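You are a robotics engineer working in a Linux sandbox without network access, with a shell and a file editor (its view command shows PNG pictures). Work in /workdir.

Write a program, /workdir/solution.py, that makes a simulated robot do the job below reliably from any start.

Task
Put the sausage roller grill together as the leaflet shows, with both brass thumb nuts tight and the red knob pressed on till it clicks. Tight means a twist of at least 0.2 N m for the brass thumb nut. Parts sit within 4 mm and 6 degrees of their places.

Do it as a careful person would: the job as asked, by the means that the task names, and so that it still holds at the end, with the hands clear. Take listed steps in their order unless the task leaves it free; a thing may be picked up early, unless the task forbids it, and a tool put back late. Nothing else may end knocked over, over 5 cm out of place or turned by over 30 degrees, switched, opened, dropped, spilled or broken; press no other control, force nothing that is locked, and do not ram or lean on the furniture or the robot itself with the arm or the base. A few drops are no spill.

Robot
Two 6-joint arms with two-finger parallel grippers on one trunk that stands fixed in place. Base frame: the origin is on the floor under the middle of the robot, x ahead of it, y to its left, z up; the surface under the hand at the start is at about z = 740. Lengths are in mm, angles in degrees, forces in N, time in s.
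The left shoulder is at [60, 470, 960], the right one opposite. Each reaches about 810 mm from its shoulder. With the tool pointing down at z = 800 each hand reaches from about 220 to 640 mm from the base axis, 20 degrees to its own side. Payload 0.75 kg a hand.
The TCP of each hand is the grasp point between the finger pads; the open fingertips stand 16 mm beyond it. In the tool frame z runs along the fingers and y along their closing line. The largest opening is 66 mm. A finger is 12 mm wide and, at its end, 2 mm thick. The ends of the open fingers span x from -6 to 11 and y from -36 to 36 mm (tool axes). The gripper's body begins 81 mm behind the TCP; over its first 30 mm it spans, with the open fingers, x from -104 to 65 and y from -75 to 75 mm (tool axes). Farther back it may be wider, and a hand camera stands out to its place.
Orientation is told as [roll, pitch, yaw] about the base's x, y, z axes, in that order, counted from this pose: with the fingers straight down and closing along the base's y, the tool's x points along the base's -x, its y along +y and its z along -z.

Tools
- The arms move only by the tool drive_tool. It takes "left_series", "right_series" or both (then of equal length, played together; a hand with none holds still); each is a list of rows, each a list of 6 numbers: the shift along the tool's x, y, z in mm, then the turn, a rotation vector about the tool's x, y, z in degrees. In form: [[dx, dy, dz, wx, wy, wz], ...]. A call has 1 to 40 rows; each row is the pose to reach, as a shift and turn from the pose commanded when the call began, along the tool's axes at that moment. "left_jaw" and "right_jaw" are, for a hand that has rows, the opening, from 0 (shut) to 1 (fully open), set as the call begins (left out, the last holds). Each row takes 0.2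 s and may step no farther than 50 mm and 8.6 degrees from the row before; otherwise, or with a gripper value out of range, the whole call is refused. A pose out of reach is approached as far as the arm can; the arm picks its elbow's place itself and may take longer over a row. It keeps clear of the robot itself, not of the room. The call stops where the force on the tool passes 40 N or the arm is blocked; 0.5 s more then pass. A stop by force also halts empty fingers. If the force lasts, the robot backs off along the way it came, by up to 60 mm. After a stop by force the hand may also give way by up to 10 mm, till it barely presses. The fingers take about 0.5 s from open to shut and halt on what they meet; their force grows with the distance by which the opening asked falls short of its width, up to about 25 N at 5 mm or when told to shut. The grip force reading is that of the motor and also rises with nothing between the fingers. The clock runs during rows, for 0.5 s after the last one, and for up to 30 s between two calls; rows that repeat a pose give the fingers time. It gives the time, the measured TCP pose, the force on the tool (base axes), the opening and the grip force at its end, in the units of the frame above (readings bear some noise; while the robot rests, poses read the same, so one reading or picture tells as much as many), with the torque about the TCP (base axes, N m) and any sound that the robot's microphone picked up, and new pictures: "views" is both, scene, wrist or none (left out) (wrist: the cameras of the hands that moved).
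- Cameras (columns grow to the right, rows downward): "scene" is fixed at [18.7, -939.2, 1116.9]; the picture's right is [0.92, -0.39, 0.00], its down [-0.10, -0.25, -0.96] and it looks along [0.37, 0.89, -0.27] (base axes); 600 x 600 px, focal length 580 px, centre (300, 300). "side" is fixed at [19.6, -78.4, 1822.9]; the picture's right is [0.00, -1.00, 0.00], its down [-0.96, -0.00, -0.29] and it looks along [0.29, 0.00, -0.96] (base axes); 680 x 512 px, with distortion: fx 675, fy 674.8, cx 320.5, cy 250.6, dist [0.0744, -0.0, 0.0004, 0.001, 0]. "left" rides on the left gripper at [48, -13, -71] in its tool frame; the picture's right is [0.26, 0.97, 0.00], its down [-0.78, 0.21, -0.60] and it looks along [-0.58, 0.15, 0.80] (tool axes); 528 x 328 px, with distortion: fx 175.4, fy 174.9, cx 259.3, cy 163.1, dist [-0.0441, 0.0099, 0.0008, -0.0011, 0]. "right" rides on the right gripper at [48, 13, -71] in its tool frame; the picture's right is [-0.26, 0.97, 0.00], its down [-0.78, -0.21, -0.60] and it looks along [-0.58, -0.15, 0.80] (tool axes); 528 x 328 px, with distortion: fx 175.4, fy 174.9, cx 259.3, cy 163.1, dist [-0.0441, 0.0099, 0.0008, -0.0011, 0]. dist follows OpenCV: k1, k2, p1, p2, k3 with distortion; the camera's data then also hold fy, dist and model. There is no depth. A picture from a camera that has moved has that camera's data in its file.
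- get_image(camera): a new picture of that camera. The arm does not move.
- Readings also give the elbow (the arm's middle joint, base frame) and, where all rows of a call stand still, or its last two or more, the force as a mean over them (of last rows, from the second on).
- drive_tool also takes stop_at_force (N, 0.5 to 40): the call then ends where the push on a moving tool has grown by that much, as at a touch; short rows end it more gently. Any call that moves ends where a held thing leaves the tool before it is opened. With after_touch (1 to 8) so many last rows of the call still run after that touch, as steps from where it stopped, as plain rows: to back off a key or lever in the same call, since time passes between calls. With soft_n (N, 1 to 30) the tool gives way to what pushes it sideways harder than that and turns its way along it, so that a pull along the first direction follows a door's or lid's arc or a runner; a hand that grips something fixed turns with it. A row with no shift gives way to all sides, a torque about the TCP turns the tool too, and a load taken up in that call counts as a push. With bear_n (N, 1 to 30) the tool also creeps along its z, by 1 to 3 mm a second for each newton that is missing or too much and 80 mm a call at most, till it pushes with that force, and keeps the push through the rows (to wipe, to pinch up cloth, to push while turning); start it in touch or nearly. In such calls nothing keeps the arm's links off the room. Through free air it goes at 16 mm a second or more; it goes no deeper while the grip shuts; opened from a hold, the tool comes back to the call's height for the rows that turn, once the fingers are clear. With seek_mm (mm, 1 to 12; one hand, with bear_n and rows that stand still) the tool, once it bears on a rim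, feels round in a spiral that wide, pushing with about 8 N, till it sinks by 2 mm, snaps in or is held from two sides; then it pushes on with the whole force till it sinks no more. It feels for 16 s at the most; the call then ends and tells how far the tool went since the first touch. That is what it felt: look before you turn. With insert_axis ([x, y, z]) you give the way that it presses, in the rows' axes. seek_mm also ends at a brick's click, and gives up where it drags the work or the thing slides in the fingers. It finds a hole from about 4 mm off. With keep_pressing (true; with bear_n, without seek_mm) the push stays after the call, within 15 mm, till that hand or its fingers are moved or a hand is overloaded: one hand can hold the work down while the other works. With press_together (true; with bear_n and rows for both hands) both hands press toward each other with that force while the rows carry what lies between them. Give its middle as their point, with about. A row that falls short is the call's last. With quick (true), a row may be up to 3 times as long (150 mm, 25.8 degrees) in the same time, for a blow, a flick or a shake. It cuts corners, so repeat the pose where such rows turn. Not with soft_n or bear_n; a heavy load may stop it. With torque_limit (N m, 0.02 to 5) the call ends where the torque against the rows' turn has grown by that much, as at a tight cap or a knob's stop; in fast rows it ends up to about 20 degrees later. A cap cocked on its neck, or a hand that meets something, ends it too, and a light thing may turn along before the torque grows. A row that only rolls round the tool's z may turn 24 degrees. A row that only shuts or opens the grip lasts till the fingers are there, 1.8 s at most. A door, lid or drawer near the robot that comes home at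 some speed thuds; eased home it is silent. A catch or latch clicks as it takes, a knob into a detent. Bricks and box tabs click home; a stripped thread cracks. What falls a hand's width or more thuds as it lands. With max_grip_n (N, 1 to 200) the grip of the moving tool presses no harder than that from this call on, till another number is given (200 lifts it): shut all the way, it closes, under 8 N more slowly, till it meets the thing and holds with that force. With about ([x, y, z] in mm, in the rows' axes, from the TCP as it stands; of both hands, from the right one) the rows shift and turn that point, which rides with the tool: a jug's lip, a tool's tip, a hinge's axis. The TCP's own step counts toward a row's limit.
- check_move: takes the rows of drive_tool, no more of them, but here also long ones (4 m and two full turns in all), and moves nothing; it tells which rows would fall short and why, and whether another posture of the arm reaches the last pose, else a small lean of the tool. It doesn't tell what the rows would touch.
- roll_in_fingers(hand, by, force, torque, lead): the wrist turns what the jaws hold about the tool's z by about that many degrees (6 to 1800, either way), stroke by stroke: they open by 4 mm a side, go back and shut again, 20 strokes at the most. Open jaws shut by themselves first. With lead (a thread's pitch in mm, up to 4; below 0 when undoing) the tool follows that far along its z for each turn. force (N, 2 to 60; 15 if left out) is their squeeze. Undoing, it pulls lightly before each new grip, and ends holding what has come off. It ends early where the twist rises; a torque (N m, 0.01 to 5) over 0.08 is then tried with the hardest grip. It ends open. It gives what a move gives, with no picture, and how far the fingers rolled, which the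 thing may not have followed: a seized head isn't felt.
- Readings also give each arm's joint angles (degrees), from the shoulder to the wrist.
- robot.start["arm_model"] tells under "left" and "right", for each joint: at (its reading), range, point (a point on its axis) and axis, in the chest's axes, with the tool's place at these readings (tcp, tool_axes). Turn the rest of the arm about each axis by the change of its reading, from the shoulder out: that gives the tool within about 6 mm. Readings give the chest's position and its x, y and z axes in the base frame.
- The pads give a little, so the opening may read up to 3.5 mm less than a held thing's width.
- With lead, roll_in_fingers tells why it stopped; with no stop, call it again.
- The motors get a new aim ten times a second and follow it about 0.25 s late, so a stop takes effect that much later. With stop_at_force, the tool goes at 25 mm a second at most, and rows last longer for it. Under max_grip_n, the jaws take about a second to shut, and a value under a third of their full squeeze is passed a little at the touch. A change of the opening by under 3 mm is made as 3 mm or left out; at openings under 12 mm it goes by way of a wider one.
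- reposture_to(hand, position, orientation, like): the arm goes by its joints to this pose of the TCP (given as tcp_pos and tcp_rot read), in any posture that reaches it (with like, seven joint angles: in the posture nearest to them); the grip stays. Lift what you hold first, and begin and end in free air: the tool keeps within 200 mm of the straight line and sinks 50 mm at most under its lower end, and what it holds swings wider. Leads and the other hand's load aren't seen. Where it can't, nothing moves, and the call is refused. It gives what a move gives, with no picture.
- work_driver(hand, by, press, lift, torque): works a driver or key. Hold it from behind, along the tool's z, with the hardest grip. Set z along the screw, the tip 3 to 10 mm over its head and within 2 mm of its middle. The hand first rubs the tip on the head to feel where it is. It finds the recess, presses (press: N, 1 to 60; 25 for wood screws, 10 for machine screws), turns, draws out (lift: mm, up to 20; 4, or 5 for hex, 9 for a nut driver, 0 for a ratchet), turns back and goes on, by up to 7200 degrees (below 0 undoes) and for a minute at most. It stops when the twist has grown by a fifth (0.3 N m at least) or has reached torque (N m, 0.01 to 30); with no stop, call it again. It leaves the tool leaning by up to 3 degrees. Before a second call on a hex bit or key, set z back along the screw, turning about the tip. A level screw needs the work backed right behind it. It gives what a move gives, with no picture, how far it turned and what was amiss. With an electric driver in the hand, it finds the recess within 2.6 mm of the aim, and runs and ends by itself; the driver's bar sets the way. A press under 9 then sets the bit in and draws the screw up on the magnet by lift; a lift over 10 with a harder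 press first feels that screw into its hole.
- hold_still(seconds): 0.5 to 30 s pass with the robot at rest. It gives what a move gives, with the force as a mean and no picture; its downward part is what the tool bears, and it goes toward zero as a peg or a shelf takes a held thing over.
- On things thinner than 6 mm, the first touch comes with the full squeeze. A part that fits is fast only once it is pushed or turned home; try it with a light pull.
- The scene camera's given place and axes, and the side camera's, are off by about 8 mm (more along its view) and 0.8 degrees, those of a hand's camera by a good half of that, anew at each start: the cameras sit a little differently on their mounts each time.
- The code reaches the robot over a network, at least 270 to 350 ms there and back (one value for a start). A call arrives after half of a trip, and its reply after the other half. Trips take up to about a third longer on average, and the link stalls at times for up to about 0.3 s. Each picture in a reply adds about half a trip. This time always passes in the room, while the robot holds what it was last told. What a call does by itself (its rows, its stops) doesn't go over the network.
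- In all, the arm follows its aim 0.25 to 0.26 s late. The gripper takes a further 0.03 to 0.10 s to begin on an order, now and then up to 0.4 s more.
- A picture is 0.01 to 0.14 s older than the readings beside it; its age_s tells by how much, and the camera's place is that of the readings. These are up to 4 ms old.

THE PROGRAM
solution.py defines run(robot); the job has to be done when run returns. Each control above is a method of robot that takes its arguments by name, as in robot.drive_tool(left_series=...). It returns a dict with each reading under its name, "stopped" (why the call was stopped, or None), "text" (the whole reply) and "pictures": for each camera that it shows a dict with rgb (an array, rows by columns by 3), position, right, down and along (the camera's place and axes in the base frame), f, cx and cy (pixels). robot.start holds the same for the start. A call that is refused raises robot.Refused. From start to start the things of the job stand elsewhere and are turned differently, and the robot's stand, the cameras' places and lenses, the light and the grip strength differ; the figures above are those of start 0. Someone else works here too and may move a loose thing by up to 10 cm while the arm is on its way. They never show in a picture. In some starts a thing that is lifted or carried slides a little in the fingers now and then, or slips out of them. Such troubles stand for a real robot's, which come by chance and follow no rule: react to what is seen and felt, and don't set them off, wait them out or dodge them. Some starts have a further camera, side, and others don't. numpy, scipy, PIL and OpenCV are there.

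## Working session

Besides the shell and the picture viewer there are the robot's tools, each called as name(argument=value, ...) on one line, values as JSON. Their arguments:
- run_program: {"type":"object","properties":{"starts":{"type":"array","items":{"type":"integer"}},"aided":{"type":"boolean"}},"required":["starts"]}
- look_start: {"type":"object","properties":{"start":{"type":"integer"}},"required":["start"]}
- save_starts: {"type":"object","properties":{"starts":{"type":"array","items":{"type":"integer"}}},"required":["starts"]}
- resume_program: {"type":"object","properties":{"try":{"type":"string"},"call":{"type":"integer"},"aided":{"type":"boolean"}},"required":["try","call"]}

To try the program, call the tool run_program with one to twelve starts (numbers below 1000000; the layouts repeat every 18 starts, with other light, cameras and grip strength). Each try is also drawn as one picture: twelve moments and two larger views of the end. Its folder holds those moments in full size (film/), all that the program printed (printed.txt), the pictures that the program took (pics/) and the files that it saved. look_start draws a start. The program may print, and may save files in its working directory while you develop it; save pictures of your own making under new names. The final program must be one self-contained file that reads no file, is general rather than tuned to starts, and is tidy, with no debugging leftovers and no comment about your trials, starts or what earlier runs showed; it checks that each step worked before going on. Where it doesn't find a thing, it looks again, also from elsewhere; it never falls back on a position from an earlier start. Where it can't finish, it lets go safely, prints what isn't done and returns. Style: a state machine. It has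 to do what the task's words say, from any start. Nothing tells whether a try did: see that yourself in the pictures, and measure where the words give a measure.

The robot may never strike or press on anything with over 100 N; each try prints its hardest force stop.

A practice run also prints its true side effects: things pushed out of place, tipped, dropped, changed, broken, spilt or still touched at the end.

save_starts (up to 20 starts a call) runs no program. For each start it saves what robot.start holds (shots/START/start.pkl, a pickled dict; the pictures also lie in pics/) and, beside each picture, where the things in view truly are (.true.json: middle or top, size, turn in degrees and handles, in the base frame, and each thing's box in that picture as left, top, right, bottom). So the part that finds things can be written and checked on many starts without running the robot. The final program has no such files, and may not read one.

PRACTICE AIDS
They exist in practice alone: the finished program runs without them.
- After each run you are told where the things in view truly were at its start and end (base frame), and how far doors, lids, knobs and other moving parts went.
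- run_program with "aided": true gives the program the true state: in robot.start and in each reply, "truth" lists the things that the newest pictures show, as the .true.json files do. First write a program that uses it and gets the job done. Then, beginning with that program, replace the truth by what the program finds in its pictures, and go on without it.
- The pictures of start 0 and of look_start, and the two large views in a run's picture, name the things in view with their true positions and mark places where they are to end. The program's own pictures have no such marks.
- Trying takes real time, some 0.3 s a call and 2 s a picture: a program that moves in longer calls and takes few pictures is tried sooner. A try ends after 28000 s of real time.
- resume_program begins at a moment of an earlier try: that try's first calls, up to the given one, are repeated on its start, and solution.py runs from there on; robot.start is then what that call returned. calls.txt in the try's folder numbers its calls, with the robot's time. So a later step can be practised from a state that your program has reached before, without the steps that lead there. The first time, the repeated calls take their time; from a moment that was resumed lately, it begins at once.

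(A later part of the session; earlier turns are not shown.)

```bash
cd /workdir; cat src/a_geometry.py src/d_parts.py src/e_arm.py
```

```text
"""Puts the sausage roller grill together: pan, five rollers, two keeper bars, two thumb nuts, knob.

The hand cameras match edge models of the parts to every picture. One filter keeps the poses of the
parts and the errors of the arms, so all moves are planned in true coordinates. Units: mm and degrees.
"""
import collections
import functools
import itertools
import operator
import re

import cv2
import numpy as np
from scipy.spatial import ConvexHull
from scipy.spatial.transform import Rotation

# ---------------------------------------------------------------- geometry

X, Y, Z = np.eye(3)
DOWN = np.diag([-1.0, 1.0, -1.0])
RAD = np.pi / 180


def unit(v):
    v = np.asarray(v, float)
    return v / np.maximum(np.linalg.norm(v, axis=-1, keepdims=True), 1e-12)


def norm(v):
    return float(np.linalg.norm(v))


def turn(vector):
    """The rotation matrix of a rotation vector."""
    return cv2.Rodrigues(np.asarray(vector, float) * RAD)[0]


def turn_vector(rotation):
    return Rotation.from_matrix(rotation[:3, :3]).as_rotvec(degrees=True)


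def frame(position=(0, 0, 0), rotation=None):
    pose = np.eye(4)
    pose[:3, 3] = position
    if rotation is not None:
        pose[:3, :3] = rotation
    return pose


def flat(x, y, z, yaw=0.0):
    return frame((x, y, z), turn(yaw * Z))


def inverse(pose):
    return frame(-pose[:3, :3].T @ pose[:3, 3], pose[:3, :3].T)


def apply(pose, points):
    return np.asarray(points, float) @ pose[:3, :3].T + pose[:3, 3]


def shifted(pose, shift):
    return frame(pose[:3, 3] + shift, pose[:3, :3])


def nudged(pose, twist):
    """The pose after a shift and a turn about its own origin, both along the outer axes."""
    return frame(pose[:3, 3] + twist[:3], turn(twist[3:]) @ pose[:3, :3])


def difference(pose, start):
    """The twist with which nudged() takes start to pose."""
    return np.r_[pose[:3, 3] - start[:3, 3], turn_vector(pose[:3, :3] @ start[:3, :3].T)]


def yaw_of(pose):
    return float(np.degrees(np.arctan2(pose[1, 0], pose[0, 0])))


def heading(angle):
    return np.array([np.cos(angle * RAD), np.sin(angle * RAD), 0.0])


def wrap(angle):
    return (angle + 180) % 360 - 180


def angle_between(a, b):
    return float(np.degrees(np.arccos(np.clip(unit(a) @ unit(b), -1, 1))))


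def swing(a, b):
    """The least rotation that takes direction a to direction b."""
    axis = np.cross(a, b)
    return turn((unit(axis) if norm(axis) > 1e-9 else across(a)[0]) * angle_between(a, b))


def across(axis):
    """Two unit vectors at right angles to the axis and to each other."""
    first = unit(np.cross(X if abs(unit(axis)[0]) < 0.9 else Y, axis))
    return first, np.cross(unit(axis), first)


def pointing(yaw, tilt=0.0, azimuth=0.0):
    """A tool that points down with some yaw, and then leans so that its tip swings toward an azimuth."""
    return turn(tilt * heading(azimuth - 90)) @ turn(yaw * Z) @ DOWN


# ---------------------------------------------------------------- the parts

TABLE_TOP, BOARD_TOP = 740.0, 752.0
BOARD_HALF = np.array([160.0, 440.0])
BODY_HALF = np.array([100.0, 123.5])
WALLS = (-52.5, 117.5)
BAY_MIDDLE, BAY_FLOOR, LIP_TOP, SLOT_BOTTOM, WALL_TOP = 32.5, 46.0, 69.0, 80.0, 108.0
SLOTS = 33.0 * np.arange(-2, 3)
STUD_X, STUD_TOP, PIN_TOP = 90.0, 131.5, 122.0
SPINDLE, BOX_TOP = np.array([-45.3, -95.0, 73.5]), 60.0
ROLLER_RADIUS, PIN_RADIUS, CRADLE_HEIGHT = 12.5, 3.5, 21.5
BAR_HEIGHT, NUT_HEIGHT, NUT_BOSS, NUT_RADIUS, KNOB_HEIGHT, KNOB_RADIUS = 10.5, 16.0, 7.0, 13.0, 21.5, 17.5
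FINGERTIP, PAD_MIDDLE = 16.0, 3.0


def rectangle(half, z=0.0):
    return np.array([(-half[0], -half[1], z), (half[0], -half[1], z), (half[0], half[1], z), (-half[0], half[1], z)])


def board_shape():
    shape = Shape()
    shape.prism(rectangle(BOARD_HALF), (TABLE_TOP - BOARD_TOP) * Z, BLUE, edges=False)
    for z in (0, TABLE_TOP - BOARD_TOP):
        shape.loop(rectangle(BOARD_HALF, z))
    return shape.finish()


def body_shape():
    """x runs from the label to the back, y from the control box to the far wall."""
    shape, (deep, wide), feet = Shape(), BODY_HALF, 3.0
    box_side, bay = WALLS[0] - 6, (WALLS[0] + 6, WALLS[1] - 6)
    shape.box((-deep, deep), (box_side, wide), (feet, BAY_FLOOR), STEEL, edges=False)
    shape.box((-deep, deep), (-wide, box_side), (feet, BOX_TOP), STEEL, edges=False)
    shape.box((deep - 6, deep), bay, (BAY_FLOOR, LIP_TOP), STEEL)
    shape.loop(rectangle(BODY_HALF, feet))
    shape.loop(rectangle((deep, (wide + box_side) / 2), BOX_TOP) + (box_side - wide) / 2 * Y)
    shape.loop(rectangle((deep, (bay[1] - bay[0]) / 2), BAY_FLOOR) + BAY_MIDDLE * Y)
    for x in (-deep, deep):
        for y, low, high in ((-wide, feet, BOX_TOP), (box_side, BOX_TOP, WALL_TOP), (bay[0], BAY_FLOOR, WALL_TOP),
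                             (bay[1], BAY_FLOOR, WALL_TOP), (wide, feet, WALL_TOP)):
            shape.line((x, y, low), (x, y, high))
    notch = [(-7.5, WALL_TOP), (-4.6, WALL_TOP - 3.3), (-4.6, SLOT_BOTTOM)]
    notch += [(-x, z) for x, z in reversed(notch)]
    comb = [(-deep, WALL_TOP)] + [(slot + x, z) for slot in SLOTS for x, z in notch] + [(deep, WALL_TOP)]
    for wall in WALLS:
        shape.box((-deep, deep), (wall - 6, wall + 6), (BAY_FLOOR, SLOT_BOTTOM), STEEL, edges=False)
        for tooth in np.split(np.array([(-deep, SLOT_BOTTOM), *comb, (deep, SLOT_BOTTOM)]), range(5, 34, 6)):
            shape.prism([(x, wall - 6, z) for x, z in tooth], 12 * Y, STEEL, edges=False)
        for ((xa, za), (xb, zb)), y in itertools.product(itertools.pairwise(comb), (wall - 6, wall + 6)):
            shape.line((xa, y, za), (xb, y, zb))
        for x, z in comb:
            shape.line((x, wall - 6, z), (x, wall + 6, z))
        for x, top in ((-STUD_X, STUD_TOP), (STUD_X, PIN_TOP)):
            shape.rod((x, wall, WALL_TOP), (x, wall, top), 2.8, STEEL, (False, True))
    dial = np.r_[SPINDLE[:2], BOX_TOP]
    shape.rod(dial, SPINDLE, 2.8, STEEL, (False, True))
    shape.ring(np.array([41, -95.5, BOX_TOP + 1]), Z, 4.3, RED, 16)
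    for angle in np.linspace(-117.6, 117.6, 11):
        dot = dial + 24.3 * heading(angle)
        for way in (heading(angle), heading(angle + 90)):
            shape.line(dot - 5 * way, dot + 5 * way, DARK_LINE, step=10)
    for x in np.linspace(-60, 60, 13):
        shape.line((x, -wide, 14), (x, -wide, 39.7), DARK_LINE, step=8)
    shape.loop(np.array([(-deep, 98, 9), (-deep, -34, 9), (-deep, -34, 27.3), (-deep, 98, 27.3)]), RED)
    return shape.finish()


def pan_shape():
    """The origin lies under the middle of the tray, and the handle points along -x."""
    shape, deep, wide, high = Shape(), 94.2, 77.5, 15.2
    shape.box((-deep, deep), (-wide, wide), (0, 2), STEEL, edges=False)
    for side in (-1, 1):
        shape.box(sorted((side * deep, side * (deep - 2.5))), (-wide, wide), (0, high), STEEL, edges=False)
        shape.box((-deep, deep), sorted((side * wide, side * (wide - 2.5))), (0, high), STEEL, edges=False)
    for z in (0, high):
        corners = rectangle((deep, wide), z)
        for a, b in zip(corners, np.roll(corners, -1, axis=0)):
            shape.line(a + 5 * unit(b - a), b - 5 * unit(b - a))
    shape.box((-117.8, -deep), (-21.3, 21.3), (2, 18.4), BLACK)
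    return shape.finish()


def roller_shape():
    shape = Shape()
    shape.rod(-74 * Y, 74 * Y, ROLLER_RADIUS, STEEL)
    for end in (-Y, Y):
        shape.rod(74 * end, 78 * end, 10.5, STEEL, (False, True))
        shape.rod(78 * end, 94 * end, PIN_RADIUS, STEEL, (False, True))
    return shape.finish()


def bar_shape():
    shape = Shape()
    shape.prism(rectangle((100, 7.7)), BAR_HEIGHT * Z, BLACK)
    for x in (-STUD_X, STUD_X):
        shape.ring(np.array([x, 0, BAR_HEIGHT]), Z, 3.7, INK, 20)
    return shape.finish()


def nut_shape():
    shape = Shape()
    shape.rod(NUT_BOSS * Z, NUT_HEIGHT * Z, NUT_RADIUS, BRASS)
    shape.rod(0 * Z, NUT_BOSS * Z, 7, BRASS, (True, False))
    shape.ring(NUT_HEIGHT * Z, Z, 2.6, INK, 16)
    return shape.finish()


def knob_shape():
    shape = Shape()
    shape.rod(0 * Z, KNOB_HEIGHT * Z, KNOB_RADIUS, RED)
    return shape.finish()


def cradle_shape():
    shape = Shape()
    for rail in ((80.4, 90.5), (-90.5, -80.4)):
        shape.box((-135, 135), rail, (0, 17.2), WOOD)
        for x, side in itertools.product(1 + 58 * np.arange(-2, 3), (-1, 1)):
            shape.box(sorted((x + 3.5 * side, x + 13 * side)), rail, (17.2, 24.1), WOOD)
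    for x in (-87.2, 87.2):
        shape.box((x - 8, x + 8), (-80.4, 80.4), (0, 4.6), WOOD)
    return shape.finish()


def finger_shape(side):
    """One finger in tool axes, with its pad at y = 0."""
    shape, mirror = Shape(), np.array([1, side, 1])
    far_tip, near_tip, back_tip = mirror * [(-1, 0, FINGERTIP), (8.6, 0, FINGERTIP), (8.6, 2, FINGERTIP)]
    far_root, back_root = mirror * [(-26.1, 6.8, -55), (16.9, 20.2, -25)]
    rest = mirror * [(-1, 2, FINGERTIP), (17, 4, -25), (-26.1, 20.2, -55), (20, 6.8, -45), (20, 28, -45)]
    shape.solid([far_tip, near_tip, back_tip, far_root, back_root, *rest], BLACK)
    profile = ((20, -38), (27, -45), (31, -52), (31, -62), (-28, -58), (-28, -80), (22, -80))
    shape.solid(mirror * [(x, y, z) for x, z in profile for y in (6, 28)], BLACK)
    for a, b in ((far_tip, near_tip), (far_tip, far_root), (back_tip, back_root)):
        shape.line(a, b, step=0.8)
    return shape.finish()


def hand_shape():
    """The gripper's body and the housings on either side of it, in tool axes."""
    shape = Shape()
    shape.box((-30, 30), (-75, 75), (-115, -81), BLACK)
    shape.box((-104, 30), (-30, 30), (-200, -81), BLACK)
    shape.box((30, 65), (-35, 35), (-115, -75), BLACK)
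    return shape.finish()


def room_shape():
    """The table, and the room behind the board where the leaflet leans, in the board's frame."""
    shape, table = Shape(), TABLE_TOP - BOARD_TOP
    shape.box((-600, 600), (-900, 900), (table - 100, table), NOTHING)
    shape.prism([(180, -330, table), (420, -330, table), (420, -330, 260), (290, -330, 260)], 660 * Y, NOTHING)
    return shape.finish()


SHAPES = {"board": board_shape(), "body": body_shape(), "pan": pan_shape(), "roller": roller_shape(),
          "bar": bar_shape(), "nut": nut_shape(), "knob": knob_shape(), "cradle": cradle_shape()}
SEATS = [frame((1 + 58 * k, 0, CRADLE_HEIGHT)) for k in range(-2, 3)]
FINGERS, HAND, ROOM = (finger_shape(-1), finger_shape(1)), hand_shape(), room_shape()
HAND_CORNERS = HAND.skin[ConvexHull(HAND.skin).vertices]


# ---------------------------------------------------------------- the arms

JOINT_AXES = np.array([Z, Y, Y, X, Y, X])
TOOL_AXES = np.c_[-Z, Y, X]
UPPER_ARM, FOREARM, HAND_LENGTH, OPEN = 305.8, 300.0, 199.7, 66.0
LINKS = np.array([0 * X, UPPER_ARM * Z, FOREARM * X, 0 * X, HAND_LENGTH * X, 0 * X])
JOINT_RANGE = np.array([(-120, 120), (-85, 79), (-76, 74), (-150, 150), (8, 123), (-171, 171)], float)
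LONGEST_SPAN = 602.0


class Trouble(Exception):
    """A step did not work out."""


class Dropped(Trouble):
    """A part has slipped out of the fingers."""


def forward(base, joints):
    """The tool's pose, and its twist for each degree of each joint."""
    pose, origins, axes = base, [], []
    for axis, link, angle in zip(JOINT_AXES, LINKS, joints):
        origins.append(pose[:3, 3])
        axes.append(pose[:3, :3] @ axis)
        rotation = turn(axis * angle)
        pose = pose @ frame(rotation @ link, rotation)
    return pose @ frame(rotation=TOOL_AXES), np.c_[np.cross(axes, pose[:3, 3] - origins) * RAD, axes].T


def backward(base, pose):
    """The joint angles, elbow up, that bring the tool to a pose or as near as the arm is long."""
    local = inverse(base) @ pose
    wrist = apply(local, -HAND_LENGTH * Z)
    span = min(norm(wrist), LONGEST_SPAN)
    at_shoulder = np.arccos(np.clip((span ** 2 + UPPER_ARM ** 2 - FOREARM ** 2) / (2 * span * UPPER_ARM), -1, 1))
    at_elbow = np.arccos(np.clip((UPPER_ARM ** 2 + FOREARM ** 2 - span ** 2) / (2 * UPPER_ARM * FOREARM), -1, 1))
    slew = np.arctan2(wrist[1], wrist[0]) / RAD
    lift = (np.arctan2(norm(wrist[:2]), wrist[2]) - at_shoulder) / RAD
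    elbow = 90 - at_elbow / RAD
    rest = (turn(slew * Z) @ turn((lift + elbow) * Y)).T @ local[:3, :3] @ TOOL_AXES.T
    hand = np.arctan2(rest[1, 0], -rest[2, 0]), np.arccos(np.clip(rest[0, 0], -1, 1)), np.arctan2(rest[0, 1], rest[0, 2])
    return np.r_[slew, lift, elbow, np.degrees(hand)]


def lag(joints, lean):
    """How far each joint's aim lies from the joint: its sag, and its friction, which opposes the way it leans."""
    upper, fore = joints[1] * RAD, (joints[1] + joints[2]) * RAD
    load = np.array([0, 0.6 * np.sin(upper) + 0.55 * np.cos(fore), np.cos(fore), 0, 0, 0])
    friction = np.array([0.16, 0.3, 0.15, 0.1, 0.1, 0.22]) + np.array([0, 0.5, 0.2, 0, 0, 0]) * np.abs(load)
    return lean * friction - np.array([0, 1.15, 0.55, 0, 0, 0]) * load


class Arm:
    """One arm: its readings, what is known of their errors, and moves to true poses."""

    def __init__(self, robot, name, sounds):
        self.robot, self.name, self.sounds = robot, name, sounds
        self.side = 1 if name == "left" else -1
        self.shoulder = frame(np.add(robot.start["chest position"], robot.start["arm_model"][name]["point"][1]))
        self.base, self.offsets, self.slack = self.shoulder, np.zeros(6), np.zeros(6)
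        self.take(robot.start)
        self.lean, self.goal, self.aim = np.zeros(6), self.joints, self.joints
        self.partner, self.gripped = None, 0.0
        self.picture, self.seen_from = None, self.reading
        self.mount = inverse(self.reading) @ Picture(robot.start["pictures"][name]).given

    def take(self, reply):
        """Takes in the readings of a reply."""
        rotation = Rotation.from_euler("xyz", reply[self.name + "_tcp_rot"], degrees=True).as_matrix() @ DOWN
        self.reading = frame(reply[self.name + "_tcp_pos"], rotation)
        self.joints = backward(self.shoulder, self.reading)
        self.opening = reply[self.name + "_gripper_width"]
        self.force, self.torque = np.array(reply[self.name + "_contact_force"]), np.array(reply[self.name + "_ft_torque"])
        self.reply = reply

    def listen(self, reply):
        self.sounds += re.findall(r"heard: (.*)", reply["text"])
        if 'heard' in reply["text"]: log('HEARD', self.sounds[-1:])

    def take_picture(self):
        reply = self.robot.get_image(camera=self.name)
        self.listen(reply)
        self.picture = Picture(reply["pictures"][self.name])

    @property
    def pose(self):
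        return self.placed(self.joints)

    @property
    def camera(self):
        return self.pose @ self.mount

    def outfit(self, pose=None, opening=None):
        """The shapes and poses of the fingers and the gripper's body."""
        pose, opening = self.pose if pose is None else pose, self.opening if opening is None else opening
        return [(finger, pose @ frame(side * opening / 2 * Y)) for finger, side in zip(FINGERS, (-1, 1))] + [(HAND, pose)]

    def solve(self, pose):
        return backward(self.base, nudged(pose, -self.slack)) - self.offsets

    def margin(self, pose):
        """By how many degrees the joints keep within their ranges at a pose."""
        joints = self.solve(pose)
        return float(np.minimum(joints - JOINT_RANGE[:, 0], JOINT_RANGE[:, 1] - joints).min())

    def keeps_off_trunk(self, pose):
        """Whether the gripper's body stays clear of the beam between the arms and of this arm's foot."""
        corners = apply(pose, HAND_CORNERS) - self.shoulder[:3, 3]
        beam = (corners[:, 0] < 116) & (corners[:, 2] < -74)
        foot = (np.hypot(corners[:, 0], corners[:, 1]) < 128) & (corners[:, 2] < -45)
        return not (beam | foot).any()

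    def placed(self, joints):
        """The true pose of the tool at some joint readings."""
        return nudged(forward(self.base, joints + self.offsets)[0], self.slack)

    def route(self, start, pose, straight=True, speed=1.0):
        """Joint angles, one set for each row, on the way from some joint angles to a pose."""
        here, shares = self.placed(start), np.linspace(0, 1, 25)
        if straight:
            twist = difference(pose, here)
            way = np.array([start] + [self.solve(nudged(here, twist * share)) for share in shares[1:]])
        else:
            way = start + shares[:, None] * (self.solve(pose) - start)
        way = np.clip(way, *JOINT_RANGE.T)
        steps = [difference(b, a) for a, b in itertools.pairwise(self.placed(joints) for joints in way)]
        rows = np.cumsum([1e-9] + [max(norm(s[:3]) / 34, norm(s[3:]) / 6.5) / speed + 1e-9 for s in steps])
        ticks = np.linspace(0, rows[-1], int(rows[-1]) + 2)[1:]
        return list(np.array([np.interp(ticks, rows, column) for column in way.T]).T)

    def begin(self):
        """Takes the joints as they are for the start of a move."""
        self.goal, self.aim = self.joints, self.joints + lag(self.joints, self.lean)
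        return self.goal

    def aims(self, way):
        """The aims that lead the joints along a way in spite of sag and friction."""
        aims = []
        for goal in way:
            moves = np.abs(goal - self.goal) > 0.03
            self.lean, self.goal = np.where(moves, np.sign(goal - self.goal), self.lean), np.where(moves, goal, self.goal)
            aims.append(self.goal + lag(self.goal, self.lean))
        return aims

    def rows(self, aims):
        """The rows of one call that lead through the first aims, and the aims that are left."""
        start = last = forward(self.shoulder, self.aim)[0]
        rows, aims = [], list(aims)
        while aims and len(rows) < 36:
            self.aim = aims.pop(0)
            goal = forward(self.shoulder, self.aim)[0]
            twist = difference(goal, last)
            count = int(max(norm(twist[:3]) / 49, norm(twist[3:]) / 8.4)) + 1
            for share in np.arange(1, count + 1) / count:
                step = inverse(start) @ nudged(last, twist * share)
                rows.append(np.r_[step[:3, 3], turn_vector(step)].tolist())
            last = goal
        return rows, aims

    def follow(self, way, jaw=None, **options):
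        """Leads the joints along a way. Gives False where a limit that was asked for ended it."""
        limited = bool(options)
        if jaw is not None:
            options[self.name + "_jaw"] = float(np.clip(jaw / OPEN, 0, 1))
        aims = self.aims(way)
        while aims:
            rows, aims = self.rows(aims)
            reply = self.robot.drive_tool(**{self.name + "_series": rows}, **options)
            for arm in (self, self.partner):
                arm.take(reply)
            self.listen(reply)
            if reply["stopped"]:
                log('stopped:', reply["stopped"])
                self.begin()
                if "left the tool" in reply["stopped"]:
                    raise Dropped(reply["stopped"])
                if not limited:
                    raise Trouble(reply["stopped"])
                return False
        return True

    def move(self, *poses, speed=1.0, **options):
        """Goes through true poses on straight lines."""
        way = [self.begin()]
        for pose in poses:
            way += self.route(way[-1], pose, speed=speed)
        return self.follow(way[1:], **options)

    def wiggle(self, pose, width=1.0, rows=24):
        """Goes slowly to a pose while the wrist circles a little, so that what the hand holds finds its way in."""
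        start, share, phase = self.begin(), np.arange(1, rows + 1) / rows, np.arange(rows) * 65 * RAD
        way = start + share[:, None] * (self.solve(pose) - start)
        way[:-1, 3:5] += width * (np.c_[np.cos(phase), np.sin(phase)] * (0.2 + 0.5 * share[:, None]))[:-1]
        self.follow(way)

    def bear(self, force, direction, rows):
        """Creeps along a direction till the tool pushes with a force."""
        self.follow([self.begin()] * rows, bear_n=force, insert_axis=(self.pose[:3, :3].T @ direction).tolist())

    def grip(self, opening, rows=3):
        self.follow([self.begin()] * rows, jaw=opening)

    def settle(self, pose, within=(0.6, 0.6, 1.2), points=((0, 0, 0),), axes=np.eye(3), tries=6):
        """Corrects what a move has left, till some points that ride with the tool are within so much of their places."""
        for _ in range(tries):
            here = self.pose
            misses = apply(pose, points) - apply(here, points)
            spread = np.linalg.norm((misses - misses.mean(0)) @ axes / within, axis=1).max()
            askew = spread > 0.5 or norm(difference(pose, here)[3:]) > 0.6
            if np.linalg.norm(misses @ axes / within, axis=1).max() < 1 and not askew:
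                return
            rates = forward(self.base, self.joints + self.offsets)[1]
            rates = rates[:3] + np.cross(rates[3:].T * RAD, here[:3, :3] @ np.mean(points, axis=0)).T
            step = self.solve(pose) - self.joints if askew else np.r_[np.linalg.solve(rates[:, :3], misses.mean(0)), 0, 0, 0]
            self.follow(self.begin() + step * np.array([[0.5], [1]]))
```

```bash
cd /workdir; cat src/f_world.py src/g_cell.py
```

```text
# ---------------------------------------------------------------- what is known of the world

JOINT_DOUBT = [1.2, 0.8, 0.8, 3.5, 2.5, 3.0]
BASE_DOUBT = [4.0, 4.0, 2.5, 0.5, 0.5, 0.3]
SLACK_DOUBT = np.array([0.7, 0.7, 0.6, 0.25, 0.25, 0.15])
MOUNT_DOUBT = [3.0, 3.0, 3.0, 0.3, 0.3, 0.3]
TABLE_RIM = np.array([55.0, 140.0])
CHART_ORIGIN, CHART_CELLS, CELL = np.array([160.0, -720.0]), (160, 350), 4.0
# For each kind: the inset of its probes and the yaws to try them at.
SEARCH = {"board": (14, range(-90, 90, 2)), "body": (6, range(-90, 90, 6)), "pan": (4, range(-180, 180, 4)),
          "cradle": (4, range(-90, 90, 3)), "roller": (3, range(-90, 90, 4)), "bar": (3, range(-90, 90, 3)),
          "nut": (3, (0,)), "knob": (3, (0,))}
# The ways of lying, as yaw and roll, that the probes cannot tell apart.
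ALIKE = {"body": [(yaw, 0) for yaw in range(0, 360, 15)], "bar": [(0, 0), (0, 90)],
         "nut": [(0, 0), (0, 180), *itertools.product(range(0, 360, 30), (56, 90))],
         "knob": [(0, 0), *itertools.product(range(0, 180, 30), (90,))]}


def resting(shift, yaw):
    """The doubt about a thing that lies flat."""
    return np.array([shift, shift, 0.3, 0.15, 0.15, yaw])


# How far a part may have moved, in steps; the share of its edges that has to fit; and what a further step has to add.
Doubt = collections.namedtuple("Doubt", "steps needed bias")
UNMOVED = Doubt([np.zeros(6)], 0.3, 0.0)
MAY_HAVE_MOVED = Doubt([resting(1.5, 1), resting(7, 5)], 0.42, 0.0)
LIKELY_UNMOVED = Doubt([resting(0.3, 0.1), resting(7, 5)], 0.33, 0.12)
MAY_HAVE_SLID = Doubt([(1.0, 0, 1.0, 0.35, 2.0, 0.35), (5.0, 0, 5.0, 0.5, 8.0, 0.5)], 0.28, 0.0)
LIKELY_SEATED = Doubt([(0.5, 0.5, 0.4, 0.2, 0.2, 0.3), (4, 4, 8, 4, 4, 3)], 0.42, 0.1)


def carried(basis, start, end):
    """A twist about the point start, told about the point end."""
    return np.r_[basis[:3] + np.cross(basis[3:].T * RAD, end - start).T, basis[3:]]


def probes(things, inset):
    """Spots on top of some (shape, pose) pairs just inside their outline, and just outside it: x, y, z, material, sign."""
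    eye = 1e5 * Z
    half = np.max([np.abs(apply(pose, shape.points)[:, :2]).max(0) for shape, pose in things], axis=0) + inset + 12
    grid = np.stack(np.meshgrid(*(np.arange(-h, h, 2.0) for h in half), [0], indexing="ij"), -1)[:, :, 0]
    depth, material, _ = (a.reshape(grid.shape[:2]) for a in cast_all(things, eye, unit(grid.reshape(-1, 3) - eye)))
    height, main = np.maximum(1e5 - depth, -20), np.bincount(material[material > 0]).argmax()
    inward, outward = (2 * cv2.distanceTransform(m.astype(np.uint8), cv2.DIST_L2, 3) for m in (material > 0, material == 0))
    groups = [(np.abs(inward - inset - 2) <= 2) & (material == main), (inward >= inset) & (material != main)]
    groups = [np.c_[grid[g][:, :2], height[g], material[g], np.ones(g.sum())] for g in groups]
    ring, nearby = np.abs(outward - inset - 3) <= 2, cv2.dilate(height, np.ones((inset + 7, inset + 7)))
    groups.append(np.c_[grid[ring][:, :2], nearby[ring], np.tile([main, -1], (ring.sum(), 1))])
    shuffle = np.random.default_rng(0).permutation
    return np.concatenate([shuffle(group)[:count] for group, count in zip(groups, (60, 16, 60))])


class Thing:
    """A part, whose pose is kept in the frame of whatever holds it: an arm, another part or the room."""

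    def __init__(self, kind, slot):
        self.kind, self.shape, self.slot = kind, SHAPES[kind], slot
        self.local, self.holder, self.known, self.met = np.eye(4), None, False, False
        self.agreement, self.seen = 0.0, 0

    @property
    def pose(self):
        return self.local if self.holder is None else self.holder.pose @ self.local

    @property
    def position(self):
        return self.pose[:3, 3]

    @property
    def middle(self):
        return apply(self.pose, (self.shape.low + self.shape.high) / 2)


class World:
    """A Kalman filter over the arms' errors and the parts' poses, fed with edges in the hands' pictures."""

    def __init__(self, arms, kinds):
        self.arms = arms
        for index, arm in enumerate(arms):
            arm.slot = 24 * index
        self.things = [Thing(kind, 24 * len(arms) + 6 * index) for index, kind in enumerate(kinds)]
        doubts = np.r_[np.tile(np.r_[JOINT_DOUBT, BASE_DOUBT, SLACK_DOUBT, MOUNT_DOUBT], len(arms)), np.ones(6 * len(kinds))]
        self.covariance = np.diag(doubts ** 2)

    def all(self, kind):
        return [thing for thing in self.things if thing.kind == kind]

    def known(self):
        return [thing for thing in self.things if thing.known and getattr(thing.holder, "known", True)]

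    def family(self, thing):
        """A part, and those that it carries."""
        return [thing] + [other for other in self.things if other.holder is thing and other.known]

    def basis(self, item):
        """The twist of a part or a tool, about its origin, for each number of the state."""
        basis = np.zeros((6, len(self.covariance)))
        if isinstance(item, Arm):
            pose, rates = forward(item.base, item.joints + item.offsets)
            basis[:, item.slot:item.slot + 18] = np.c_[rates, carried(np.eye(6), item.base[:3, 3], pose[:3, 3]), np.eye(6)]
        elif item is not None:
            holder = np.eye(4) if item.holder is None else item.holder.pose
            basis = carried(self.basis(item.holder), holder[:3, 3], item.position)
            basis[:, item.slot:item.slot + 6] = np.kron(np.eye(2), holder[:3, :3])
        return basis

    def correct(self, step):
        for arm in self.arms:
            offsets, base, slack, mount = step[arm.slot:arm.slot + 24].reshape(4, 6)
            arm.offsets, arm.slack = arm.offsets + offsets, arm.slack + slack
            arm.base, arm.mount = nudged(arm.base, base), nudged(arm.mount, mount)
        for thing in self.things:
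            thing.local = nudged(thing.local, step[thing.slot:thing.slot + 6])

    def snapshot(self):
        return self.covariance.copy(), [(item, dict(vars(item))) for item in (*self.arms, *self.things)]

    def restore(self, snapshot):
        self.covariance = snapshot[0].copy()
        for item, values in snapshot[1]:
            vars(item).update(values)

    def put(self, thing, pose, doubt, holder=None):
        """Starts afresh with a part's pose, given in the frame of its holder."""
        span = slice(thing.slot, thing.slot + 6)
        self.covariance[span], self.covariance[:, span] = 0, 0
        thing.local, thing.holder, thing.known, thing.met = pose, holder, True, True
        self.loosen(thing, doubt)

    def loosen(self, thing, doubt):
        """Allows for a part having moved, along the axes of its holder."""
        span = slice(thing.slot, thing.slot + 6)
        self.covariance[span, span] += np.diag(np.square(doubt))

    def attach(self, thing, holder):
        """From now on the part moves with another holder."""
        pose, outer = thing.pose, np.eye(4) if holder is None else holder.pose
        relative = self.basis(thing) - carried(self.basis(holder), outer[:3, 3], pose[:3, 3])
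        change = np.eye(len(self.covariance))
        change[thing.slot:thing.slot + 6] = np.kron(np.eye(2), outer[:3, :3].T) @ relative
        self.covariance = change @ self.covariance @ change.T
        thing.local, thing.holder = inverse(outer) @ pose, holder

    def age(self, arm):
        """What the joint offsets do not explain fades as the arm moves on."""
        moved = difference(arm.reading, arm.seen_from)
        keep = 0.96 * np.exp(-norm(moved[:3]) / 200 - norm(moved[3:]) / 120)
        span = slice(arm.slot + 12, arm.slot + 18)
        self.covariance[span] *= keep
        self.covariance[:, span] *= keep
        self.covariance[span, span] += np.diag(SLACK_DOUBT ** 2 * (1 - keep ** 2))
        arm.slack, arm.seen_from = arm.slack * keep, arm.reading

    def scenery(self):
        """Shape, pose and owner of all that may be in view."""
        return ([(thing.shape, thing.pose, thing) for thing in self.known()]
                + [(shape, pose, arm) for arm in self.arms for shape, pose in arm.outfit()])

    def edges(self, arm, group):
        """The edges of some parts or fingers in the arm's picture, and how they shift with the state."""
        scene = [entry for entry in self.scenery() if entry[0] is not HAND or entry[2] is not arm]
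        wanted = [i for i, (shape, _, owner) in enumerate(scene) if owner in group and shape is not HAND]
        edges = Edges(arm.picture, arm.camera, [entry[:2] for entry in scene], wanted)
        eye = carried(self.basis(arm), arm.pose[:3, 3], arm.camera[:3, 3])
        eye[:, arm.slot + 18:arm.slot + 24] = np.kron(np.eye(2), arm.pose[:3, :3])
        rates = -edges.jacobian(arm.camera[:3, 3]) @ eye
        for index in np.unique(edges.owner):
            owner, rows = scene[index][2], edges.owner == index
            rates[rows] += edges.jacobian(owner.pose[:3, 3])[rows] @ self.basis(owner)
        edges.owners = np.array([entry[2] for entry in scene], object)[edges.owner]
        return edges, rates

    def match(self, arm, group, needed=0.3):
        """Fits a group to the arm's picture. Gives the fit's merit, or None and changes nothing."""
        before = self.snapshot()
        values, vectors = np.linalg.eigh(self.covariance)
        root = vectors * np.sqrt(np.maximum(values, 1e-10))
        moved, reach = np.zeros(len(root)), None
        for thing in group:
            thing.seen, thing.agreement = 0, 0.0
        while True:
            edges, rates = self.edges(arm, group)
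            if len(rates) < 8:
                self.restore(before)
                return None
            rates = rates @ root
            first = reach is None
            reach = np.clip(2.5 * np.percentile(np.linalg.norm(rates, axis=1), 85) + 2, 4, 36) if first else max(4, reach / 3)
            strength, ways = np.linalg.eigh(rates.T @ rates / len(rates))
            ways = ways[:, strength > min(strength[-1] / 2, (0.4 if reach > 4 else 0.02) ** 2)]
            edges.search(arm.picture, reach)
            step, gained = edges.solve(rates @ ways, -moved @ ways, np.eye(ways.shape[1]), np.geomspace(reach / 3.5, 0.8, 8),
                                       starts=int(min(120, reach ** 2 / 4)) if first and reach > 4 else 1)
            moved += ways @ step
            self.correct(root @ ways @ step)
            if reach <= 4:
                break
        worth = np.where(edges.telling, 1.0, 0.25)
        report = [(item, worth[edges.owners == item].sum(), (worth * edges.weight)[edges.owners == item].sum()) for item in group]
        fits = (worth @ edges.weight) / worth.sum() >= needed
        if fits:
            spread = root @ ways
            self.covariance -= spread @ (np.eye(len(gained)) - np.linalg.inv(np.eye(len(gained)) + gained)) @ spread.T
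        else:
            self.restore(before)
        for item, seen, agreed in report:
            item.seen, item.agreement = seen, agreed / max(seen, 1e-6)
        self.last_edges = edges
        return worth @ (edges.weight - 0.4) - moved @ moved if fits else None

    def observe(self, arm, but=None):
        """Works in what the arm's newest picture shows of its fingers, and of the known parts but one."""
        self.age(arm)
        if not any(thing.holder is arm for thing in self.things):
            self.match(arm, [arm])
        settled = [thing for thing in self.known() if not but or but not in (thing, thing.holder)]
        if settled:
            self.match(arm, settled)

    def track(self, arm, thing, doubt):
        """Fits a part that may have moved, and tells whether it was seen."""
        before, best = self.snapshot(), (-np.inf, None)
        for rank, step in enumerate(doubt.steps):
            self.loosen(thing, step)
            merit = self.match(arm, self.family(thing), doubt.needed)
            log(f'      track {thing.kind} {rank} {thing.agreement:.2f}/{thing.seen:.0f}', merit and round(merit, 1), difference(thing.local, dict(before[1])[thing]["local"]).round(1))
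            handicap = rank * (3.5 + doubt.bias * sum(member.seen for member in self.family(thing)))
            if merit is not None and merit - handicap > best[0]:
                best = merit - handicap, self.snapshot()
            self.restore(before)
        self.restore(best[1] or before)
        return best[1] is not None

    def candidates(self, arm, thing, count):
        """The places where the colours in the arm's picture suit a part best, as (x, y, yaw)."""
        picture, camera = arm.picture, arm.camera
        height, (inset, yaws) = BOARD_TOP + ROLLER_RADIUS * (thing.kind == "roller"), SEARCH[thing.kind]
        yaws = np.add(yaws, yaw_of(thing.pose))
        outline = [(other.shape, other.local) for other in self.family(thing)[1:]]
        if thing.kind != "cradle" or len(outline) < 3:
            outline.append((thing.shape, np.eye(4)))
        spots = probes(outline, inset)
        coarse = np.stack(np.meshgrid(np.arange(2, picture.width, 4), np.arange(2, picture.height, 4)), -1)
        scene = [(shape, pose) for shape, pose, owner in self.scenery() if owner is not thing and shape is not HAND]
        behind = cast_all(scene, camera[:3, 3], picture.rays(coarse.reshape(-1, 2)) @ camera[:3, :3].T)[1]

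        @functools.cache
        def votes(material):
            telling = (behind == BLUE) | ((behind == NOTHING) & (material != STEEL))
            telling = cv2.resize(telling.reshape(coarse.shape[:2]).astype(np.float32), (picture.width, picture.height))
            return np.where(picture.looks_like(material), telling, -telling)

        cells = CHART_ORIGIN + CELL * np.indices(CHART_CELLS).reshape(2, -1).T
        pad = int(np.linalg.norm(spots[:, :2], axis=1).max() / CELL) + 2

        @functools.cache
        def chart(material, z):
            local = apply(inverse(camera), np.c_[cells, np.full(len(cells), z)])
            pixels = picture.project(local)
            layer = picture.read(votes(material), pixels.reshape(*CHART_CELLS, 2))
            return np.pad(layer * (picture.shows(pixels) & (local[:, 2] > 0)).reshape(CHART_CELLS), pad)

        @functools.cache
        def evidence(material, z, sign):
            return chart(material, z) if sign > 0 else -np.minimum(chart(material, z), chart(material, BOARD_TOP))

        scores = np.zeros((len(yaws), *CHART_CELLS), np.float32)
        for score, yaw in zip(scores, yaws):
            corners = np.rint(spots[:, :3] @ turn(yaw * Z).T / CELL).astype(int) + pad
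            for (i, j, _), (_, _, z, material, sign) in zip(corners, spots):
                layer = evidence(int(material), height + 6 * round(z / 6), sign)
                score += layer[i:i + CHART_CELLS[0], j:j + CHART_CELLS[1]] / len(spots)
        best, found = scores.max(0), []
        board = self.all("board")[0]
        if board.known:
            beyond = np.abs(apply(inverse(board.pose), np.c_[cells, 0 * cells[:, 0]])[:, :2]) - BOARD_HALF
            best[(beyond > (0 if thing.kind in ("body", "cradle") else TABLE_RIM)).any(1).reshape(CHART_CELLS)] = -1
        for _ in range(count):
            i, j = np.unravel_index(cv2.blur(best, (3, 3)).argmax(), CHART_CELLS)
            found.append((float(best[i, j]), *(CHART_ORIGIN + CELL * np.array([i, j])), yaws[scores[:, i, j].argmax()]))
            best[max(i - 5, 0):i + 6, max(j - 5, 0):j + 6] = -1
        return found

    def lying(self, kind, x, y, rotation):
        """The pose of a part that lies on the board or the table with its middle over a spot."""
        shape, (board,), (cradle,) = SHAPES[kind], self.all("board"), self.all("cradle")
        if kind in ("board", "body", "pan", "cradle"):
            return frame((x, y, BOARD_TOP), rotation)
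        if kind == "roller" and cradle.known and cradle.shape.gap_to_box(apply(inverse(cradle.pose), (x, y, BOARD_TOP))) < 2:
            return frame((x, y, BOARD_TOP + CRADLE_HEIGHT), rotation)
        on_board = (np.abs(apply(inverse(board.pose), (x, y, 0))[:2]) < BOARD_HALF).all()
        middle = rotation @ (shape.low + shape.high) / 2
        height = (BOARD_TOP if on_board else TABLE_TOP) - (shape.skin @ rotation[2]).min()
        return frame((x - middle[0], y - middle[1], height), rotation)

    def choose(self, arm, thing, guesses, needed):
        """Tries several (pose, doubt) pairs for a part, and keeps the one that fits the arm's picture best."""
        thing.known = False
        before, best = self.snapshot(), (-np.inf, None)
        others = [(other.shape, other.pose) for other in self.known() if other.kind != "board"]
        for pose, doubt in guesses:
            self.put(thing, pose, doubt)
            merit = self.match(arm, self.family(thing), needed)
            if merit is not None and merit > best[0] and gap_between([(thing.shape, thing.pose)], others) > -2.5:
                best = merit, self.snapshot()
            self.restore(before)
        self.restore(best[1] or before)
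        return thing.known

    def guesses(self, kind, x, y, yaw):
        for extra, roll in ALIKE.get(kind, [(0, 0)]):
            doubt = resting(20, 6) if kind in ("board", "body") else resting(3 + SEARCH[kind][0], 3)
            if kind in ("nut", "knob") and roll % 180:
                doubt[2:] = 1, 3, 3, 12
            yield self.lying(kind, x, y, turn((yaw + extra) * Z) @ turn(roll * X)), doubt

    def find(self, arm, thing):
        """Looks for a part anywhere in the arm's picture."""
        thing.known = False
        found = self.candidates(arm, thing, 3)
        least, needed = 0.3 if thing.kind in ("board", "body") else 0.45, 0.47 if thing.kind in ("body", "cradle") else 0.56
        spots = [spot for score, *spot in found if score > max(least, found[0][0] - 0.15)]
        return self.choose(arm, thing, [guess for spot in spots for guess in self.guesses(thing.kind, *spot)], needed)


# ---------------------------------------------------------------- looking and travelling

KINDS = ["board", "cradle", "body", "pan", "bar", "bar", "knob", "nut", "nut"] + ["roller"] * 5
TRAVEL_FLOOR = BOARD_TOP + 165
CLOSE_LOOK = {"body": 320, "cradle": 360, "pan": 320, "roller": 280, "bar": 300, "nut": 170, "knob": 190}
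IN_CRADLE = (0.5, 2, 0.3, 0.3, 0.3, 0.5)
SIGHT = unit([-0.19, 0, 1])
VIEW_SPOTS = [(-20, 0), (-20, 280), (-50, -330), (-140, -110), (90, -380), (-140, 140), (-150, -440), (100, -140), (100, 140),
              (-150, 420), (30, -530), (100, 420)]


class Cell:
    """Both arms in the world that they know."""

    def __init__(self, robot):
        self.sounds = []
        self.left, self.right = self.arms = Arm(robot, "left", self.sounds), Arm(robot, "right", self.sounds)
        self.left.partner, self.right.partner = self.right, self.left
        self.world, self.looker, self.attempt, self.failures = World(self.arms, KINDS), None, None, []
        self.board, self.cradle, self.body = (self.world.all(kind)[0] for kind in ("board", "cradle", "body"))

    def load(self, arm):
        return next((thing for thing in self.world.things if thing.holder is arm), None)

    def clearance(self, arm, pose, opening, ignore=()):
        """The least gap that the hand would leave to the things around it."""
        others = [(thing.shape, thing.pose) for thing in self.world.known() if thing not in ignore and thing.holder is not arm]
        return gap_between(arm.outfit(pose, opening), others + [(ROOM, self.board.pose)] * self.board.known)

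    def travel(self, arm, pose, alone=False, **options):
        """Goes up, over everything on the board, and down to a pose."""
        def raised(pose):
            load = [(thing.shape, pose @ thing.local) for thing in self.world.things if thing.holder is arm]
            lowest = min(apply(place, shape.skin)[:, 2].min() for shape, place in arm.outfit(pose) + load)
            return shifted(pose, max(0.0, TRAVEL_FLOOR - lowest) * Z)

        if not alone and norm((arm.partner.pose - pose)[:2, 3]) < 340:
            self.park(arm.partner)
        way = [arm.begin()]
        for goal, straight in ((raised(arm.pose), True), (raised(pose), False), (pose, True)):
            if norm(difference(goal, arm.placed(way[-1]))) > 0.5:
                way += arm.route(way[-1], goal, straight)
        arm.follow(way[1:], **options)

    def park(self, arm):
        pose = frame((330, 420 * arm.side, 1040), pointing(-15 * arm.side))
        if norm((arm.pose - pose)[:3, 3]) > 40:
            self.travel(arm, pose, alone=True)

    def viewpoint(self, arm, target, distance):
        """A pose, as steep as may be, from which a target shows clear of the fingers."""
        away = target - arm.shoulder[:3, 3]
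        ways = sorted(itertools.product(range(-4, 57, 4), (1, 0.85, 0.7)), key=lambda way: way[0] - 100 * way[1])
        for tilt, share in ways:
            rotation = pointing(-15 * arm.side, tilt, np.arctan2(away[1], away[0]) / RAD)
            pose = frame(target - rotation @ (share * distance * SIGHT + arm.mount[:3, 3]), rotation)
            if arm.margin(pose) > 8 and self.clearance(arm, pose, OPEN) > 15:
                return pose
        return None

    def look(self, arm, thing=None, doubt=UNMOVED):
        """Takes a picture, and tells whether a part that may have moved was seen in it."""
        self.looker = arm
        arm.take_picture()
        self.world.observe(arm, thing)
        for t in self.world.known():  # DEV
            if thing not in (t, t.holder) and t.seen > 25 and t.agreement < 0.33: log(f'      ODD {t.kind} {t.agreement:.2f}/{t.seen:.0f}')
        return thing is None or self.world.track(arm, thing, doubt)

    def mind(self, thing):
        """Follows the body or the cradle where it no longer fits the newest picture."""
        if thing.seen > 40 and thing.agreement < 0.45 and not self.world.track(self.looker, thing, LIKELY_UNMOVED):
            raise Trouble(f"the {thing.kind} has been moved")

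    def view(self, target, distance, *sought):
        """Looks at a place from above with the free hand that is nearer, and tells whether that worked."""
        for arm in sorted(self.arms, key=lambda arm: norm(arm.shoulder[:3, 3] - target) + 30 * arm.side):
            pose = None if self.load(arm) else self.viewpoint(arm, target, distance)
            if pose is not None:
                self.travel(arm, pose, jaw=OPEN)
                return self.look(arm, *sought)
        return False

    def find_board(self):
        """Has each hand in turn look over the whole board, which shows how its arm is set."""
        for arm in (self.right, self.left):
            for x, y, tilt in itertools.product((260, 320), (170, 280, 60), (6, 13)):
                self.travel(arm, frame((x, y * arm.side, 1100), pointing(-15 * arm.side, tilt)), jaw=OPEN)
                if self.board.known:
                    if self.look(arm, self.board, UNMOVED._replace(needed=0.58)):
                        break
                elif self.look(arm) and self.world.find(arm, self.board):
                    break
            else:
                raise Trouble("the board was not found")

    def spot(self, thing):
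        """Looks for a part in the newest picture, and makes sure of it from right above."""
        if not self.world.find(self.looker, thing):
            return False
        thing.known = False
        log('    spotted', thing.kind, thing.middle.round(), f'{thing.agreement:.2f}/{thing.seen:.0f}')
        return self.view(thing.middle, CLOSE_LOOK[thing.kind]) and self.world.find(self.looker, thing)

    def locate(self, thing):
        """Looks for a part all over the board, beginning where it was last."""
        spots = [apply(self.board.pose, (x, y, 0)) for x, y in VIEW_SPOTS]
        if thing.met:
            last = np.r_[thing.middle[:2], BOARD_TOP]
            spots = [last] + sorted(spots, key=lambda spot: norm(spot - last))
        thing.known, thing.local, thing.holder = False, thing.pose, None
        fresh = norm(difference(self.looker.reading, self.looker.seen_from)) < 1
        if fresh and thing is not self.body and self.spot(thing):
            return
        for distance, spot in itertools.product((370, 260), spots):
            if self.view(spot, distance) and self.spot(thing):
                return
        raise Trouble(f"the {thing.kind} was not found")

    def confirm(self, thing, doubt=MAY_HAVE_MOVED):
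        """Sees whether a part is still about where it was, and looks for it if not."""
        if not (thing.known and self.view(thing.middle, CLOSE_LOOK[thing.kind], thing, doubt._replace(needed=0.45))):
            self.locate(thing)

    def survey(self):
        self.find_board()
        for roller, seat in zip(self.world.all("roller"), SEATS):
            self.world.put(roller, seat, IN_CRADLE, self.cradle)
        for thing in self.world.things:
            if not thing.known:
                self.locate(thing)
                log('  located', thing.kind, thing.middle.round(), round(yaw_of(thing.pose)), round(angle_between(thing.pose[:3, 2], Z)), f'{thing.agreement:.2f}/{thing.seen:.0f}')
```

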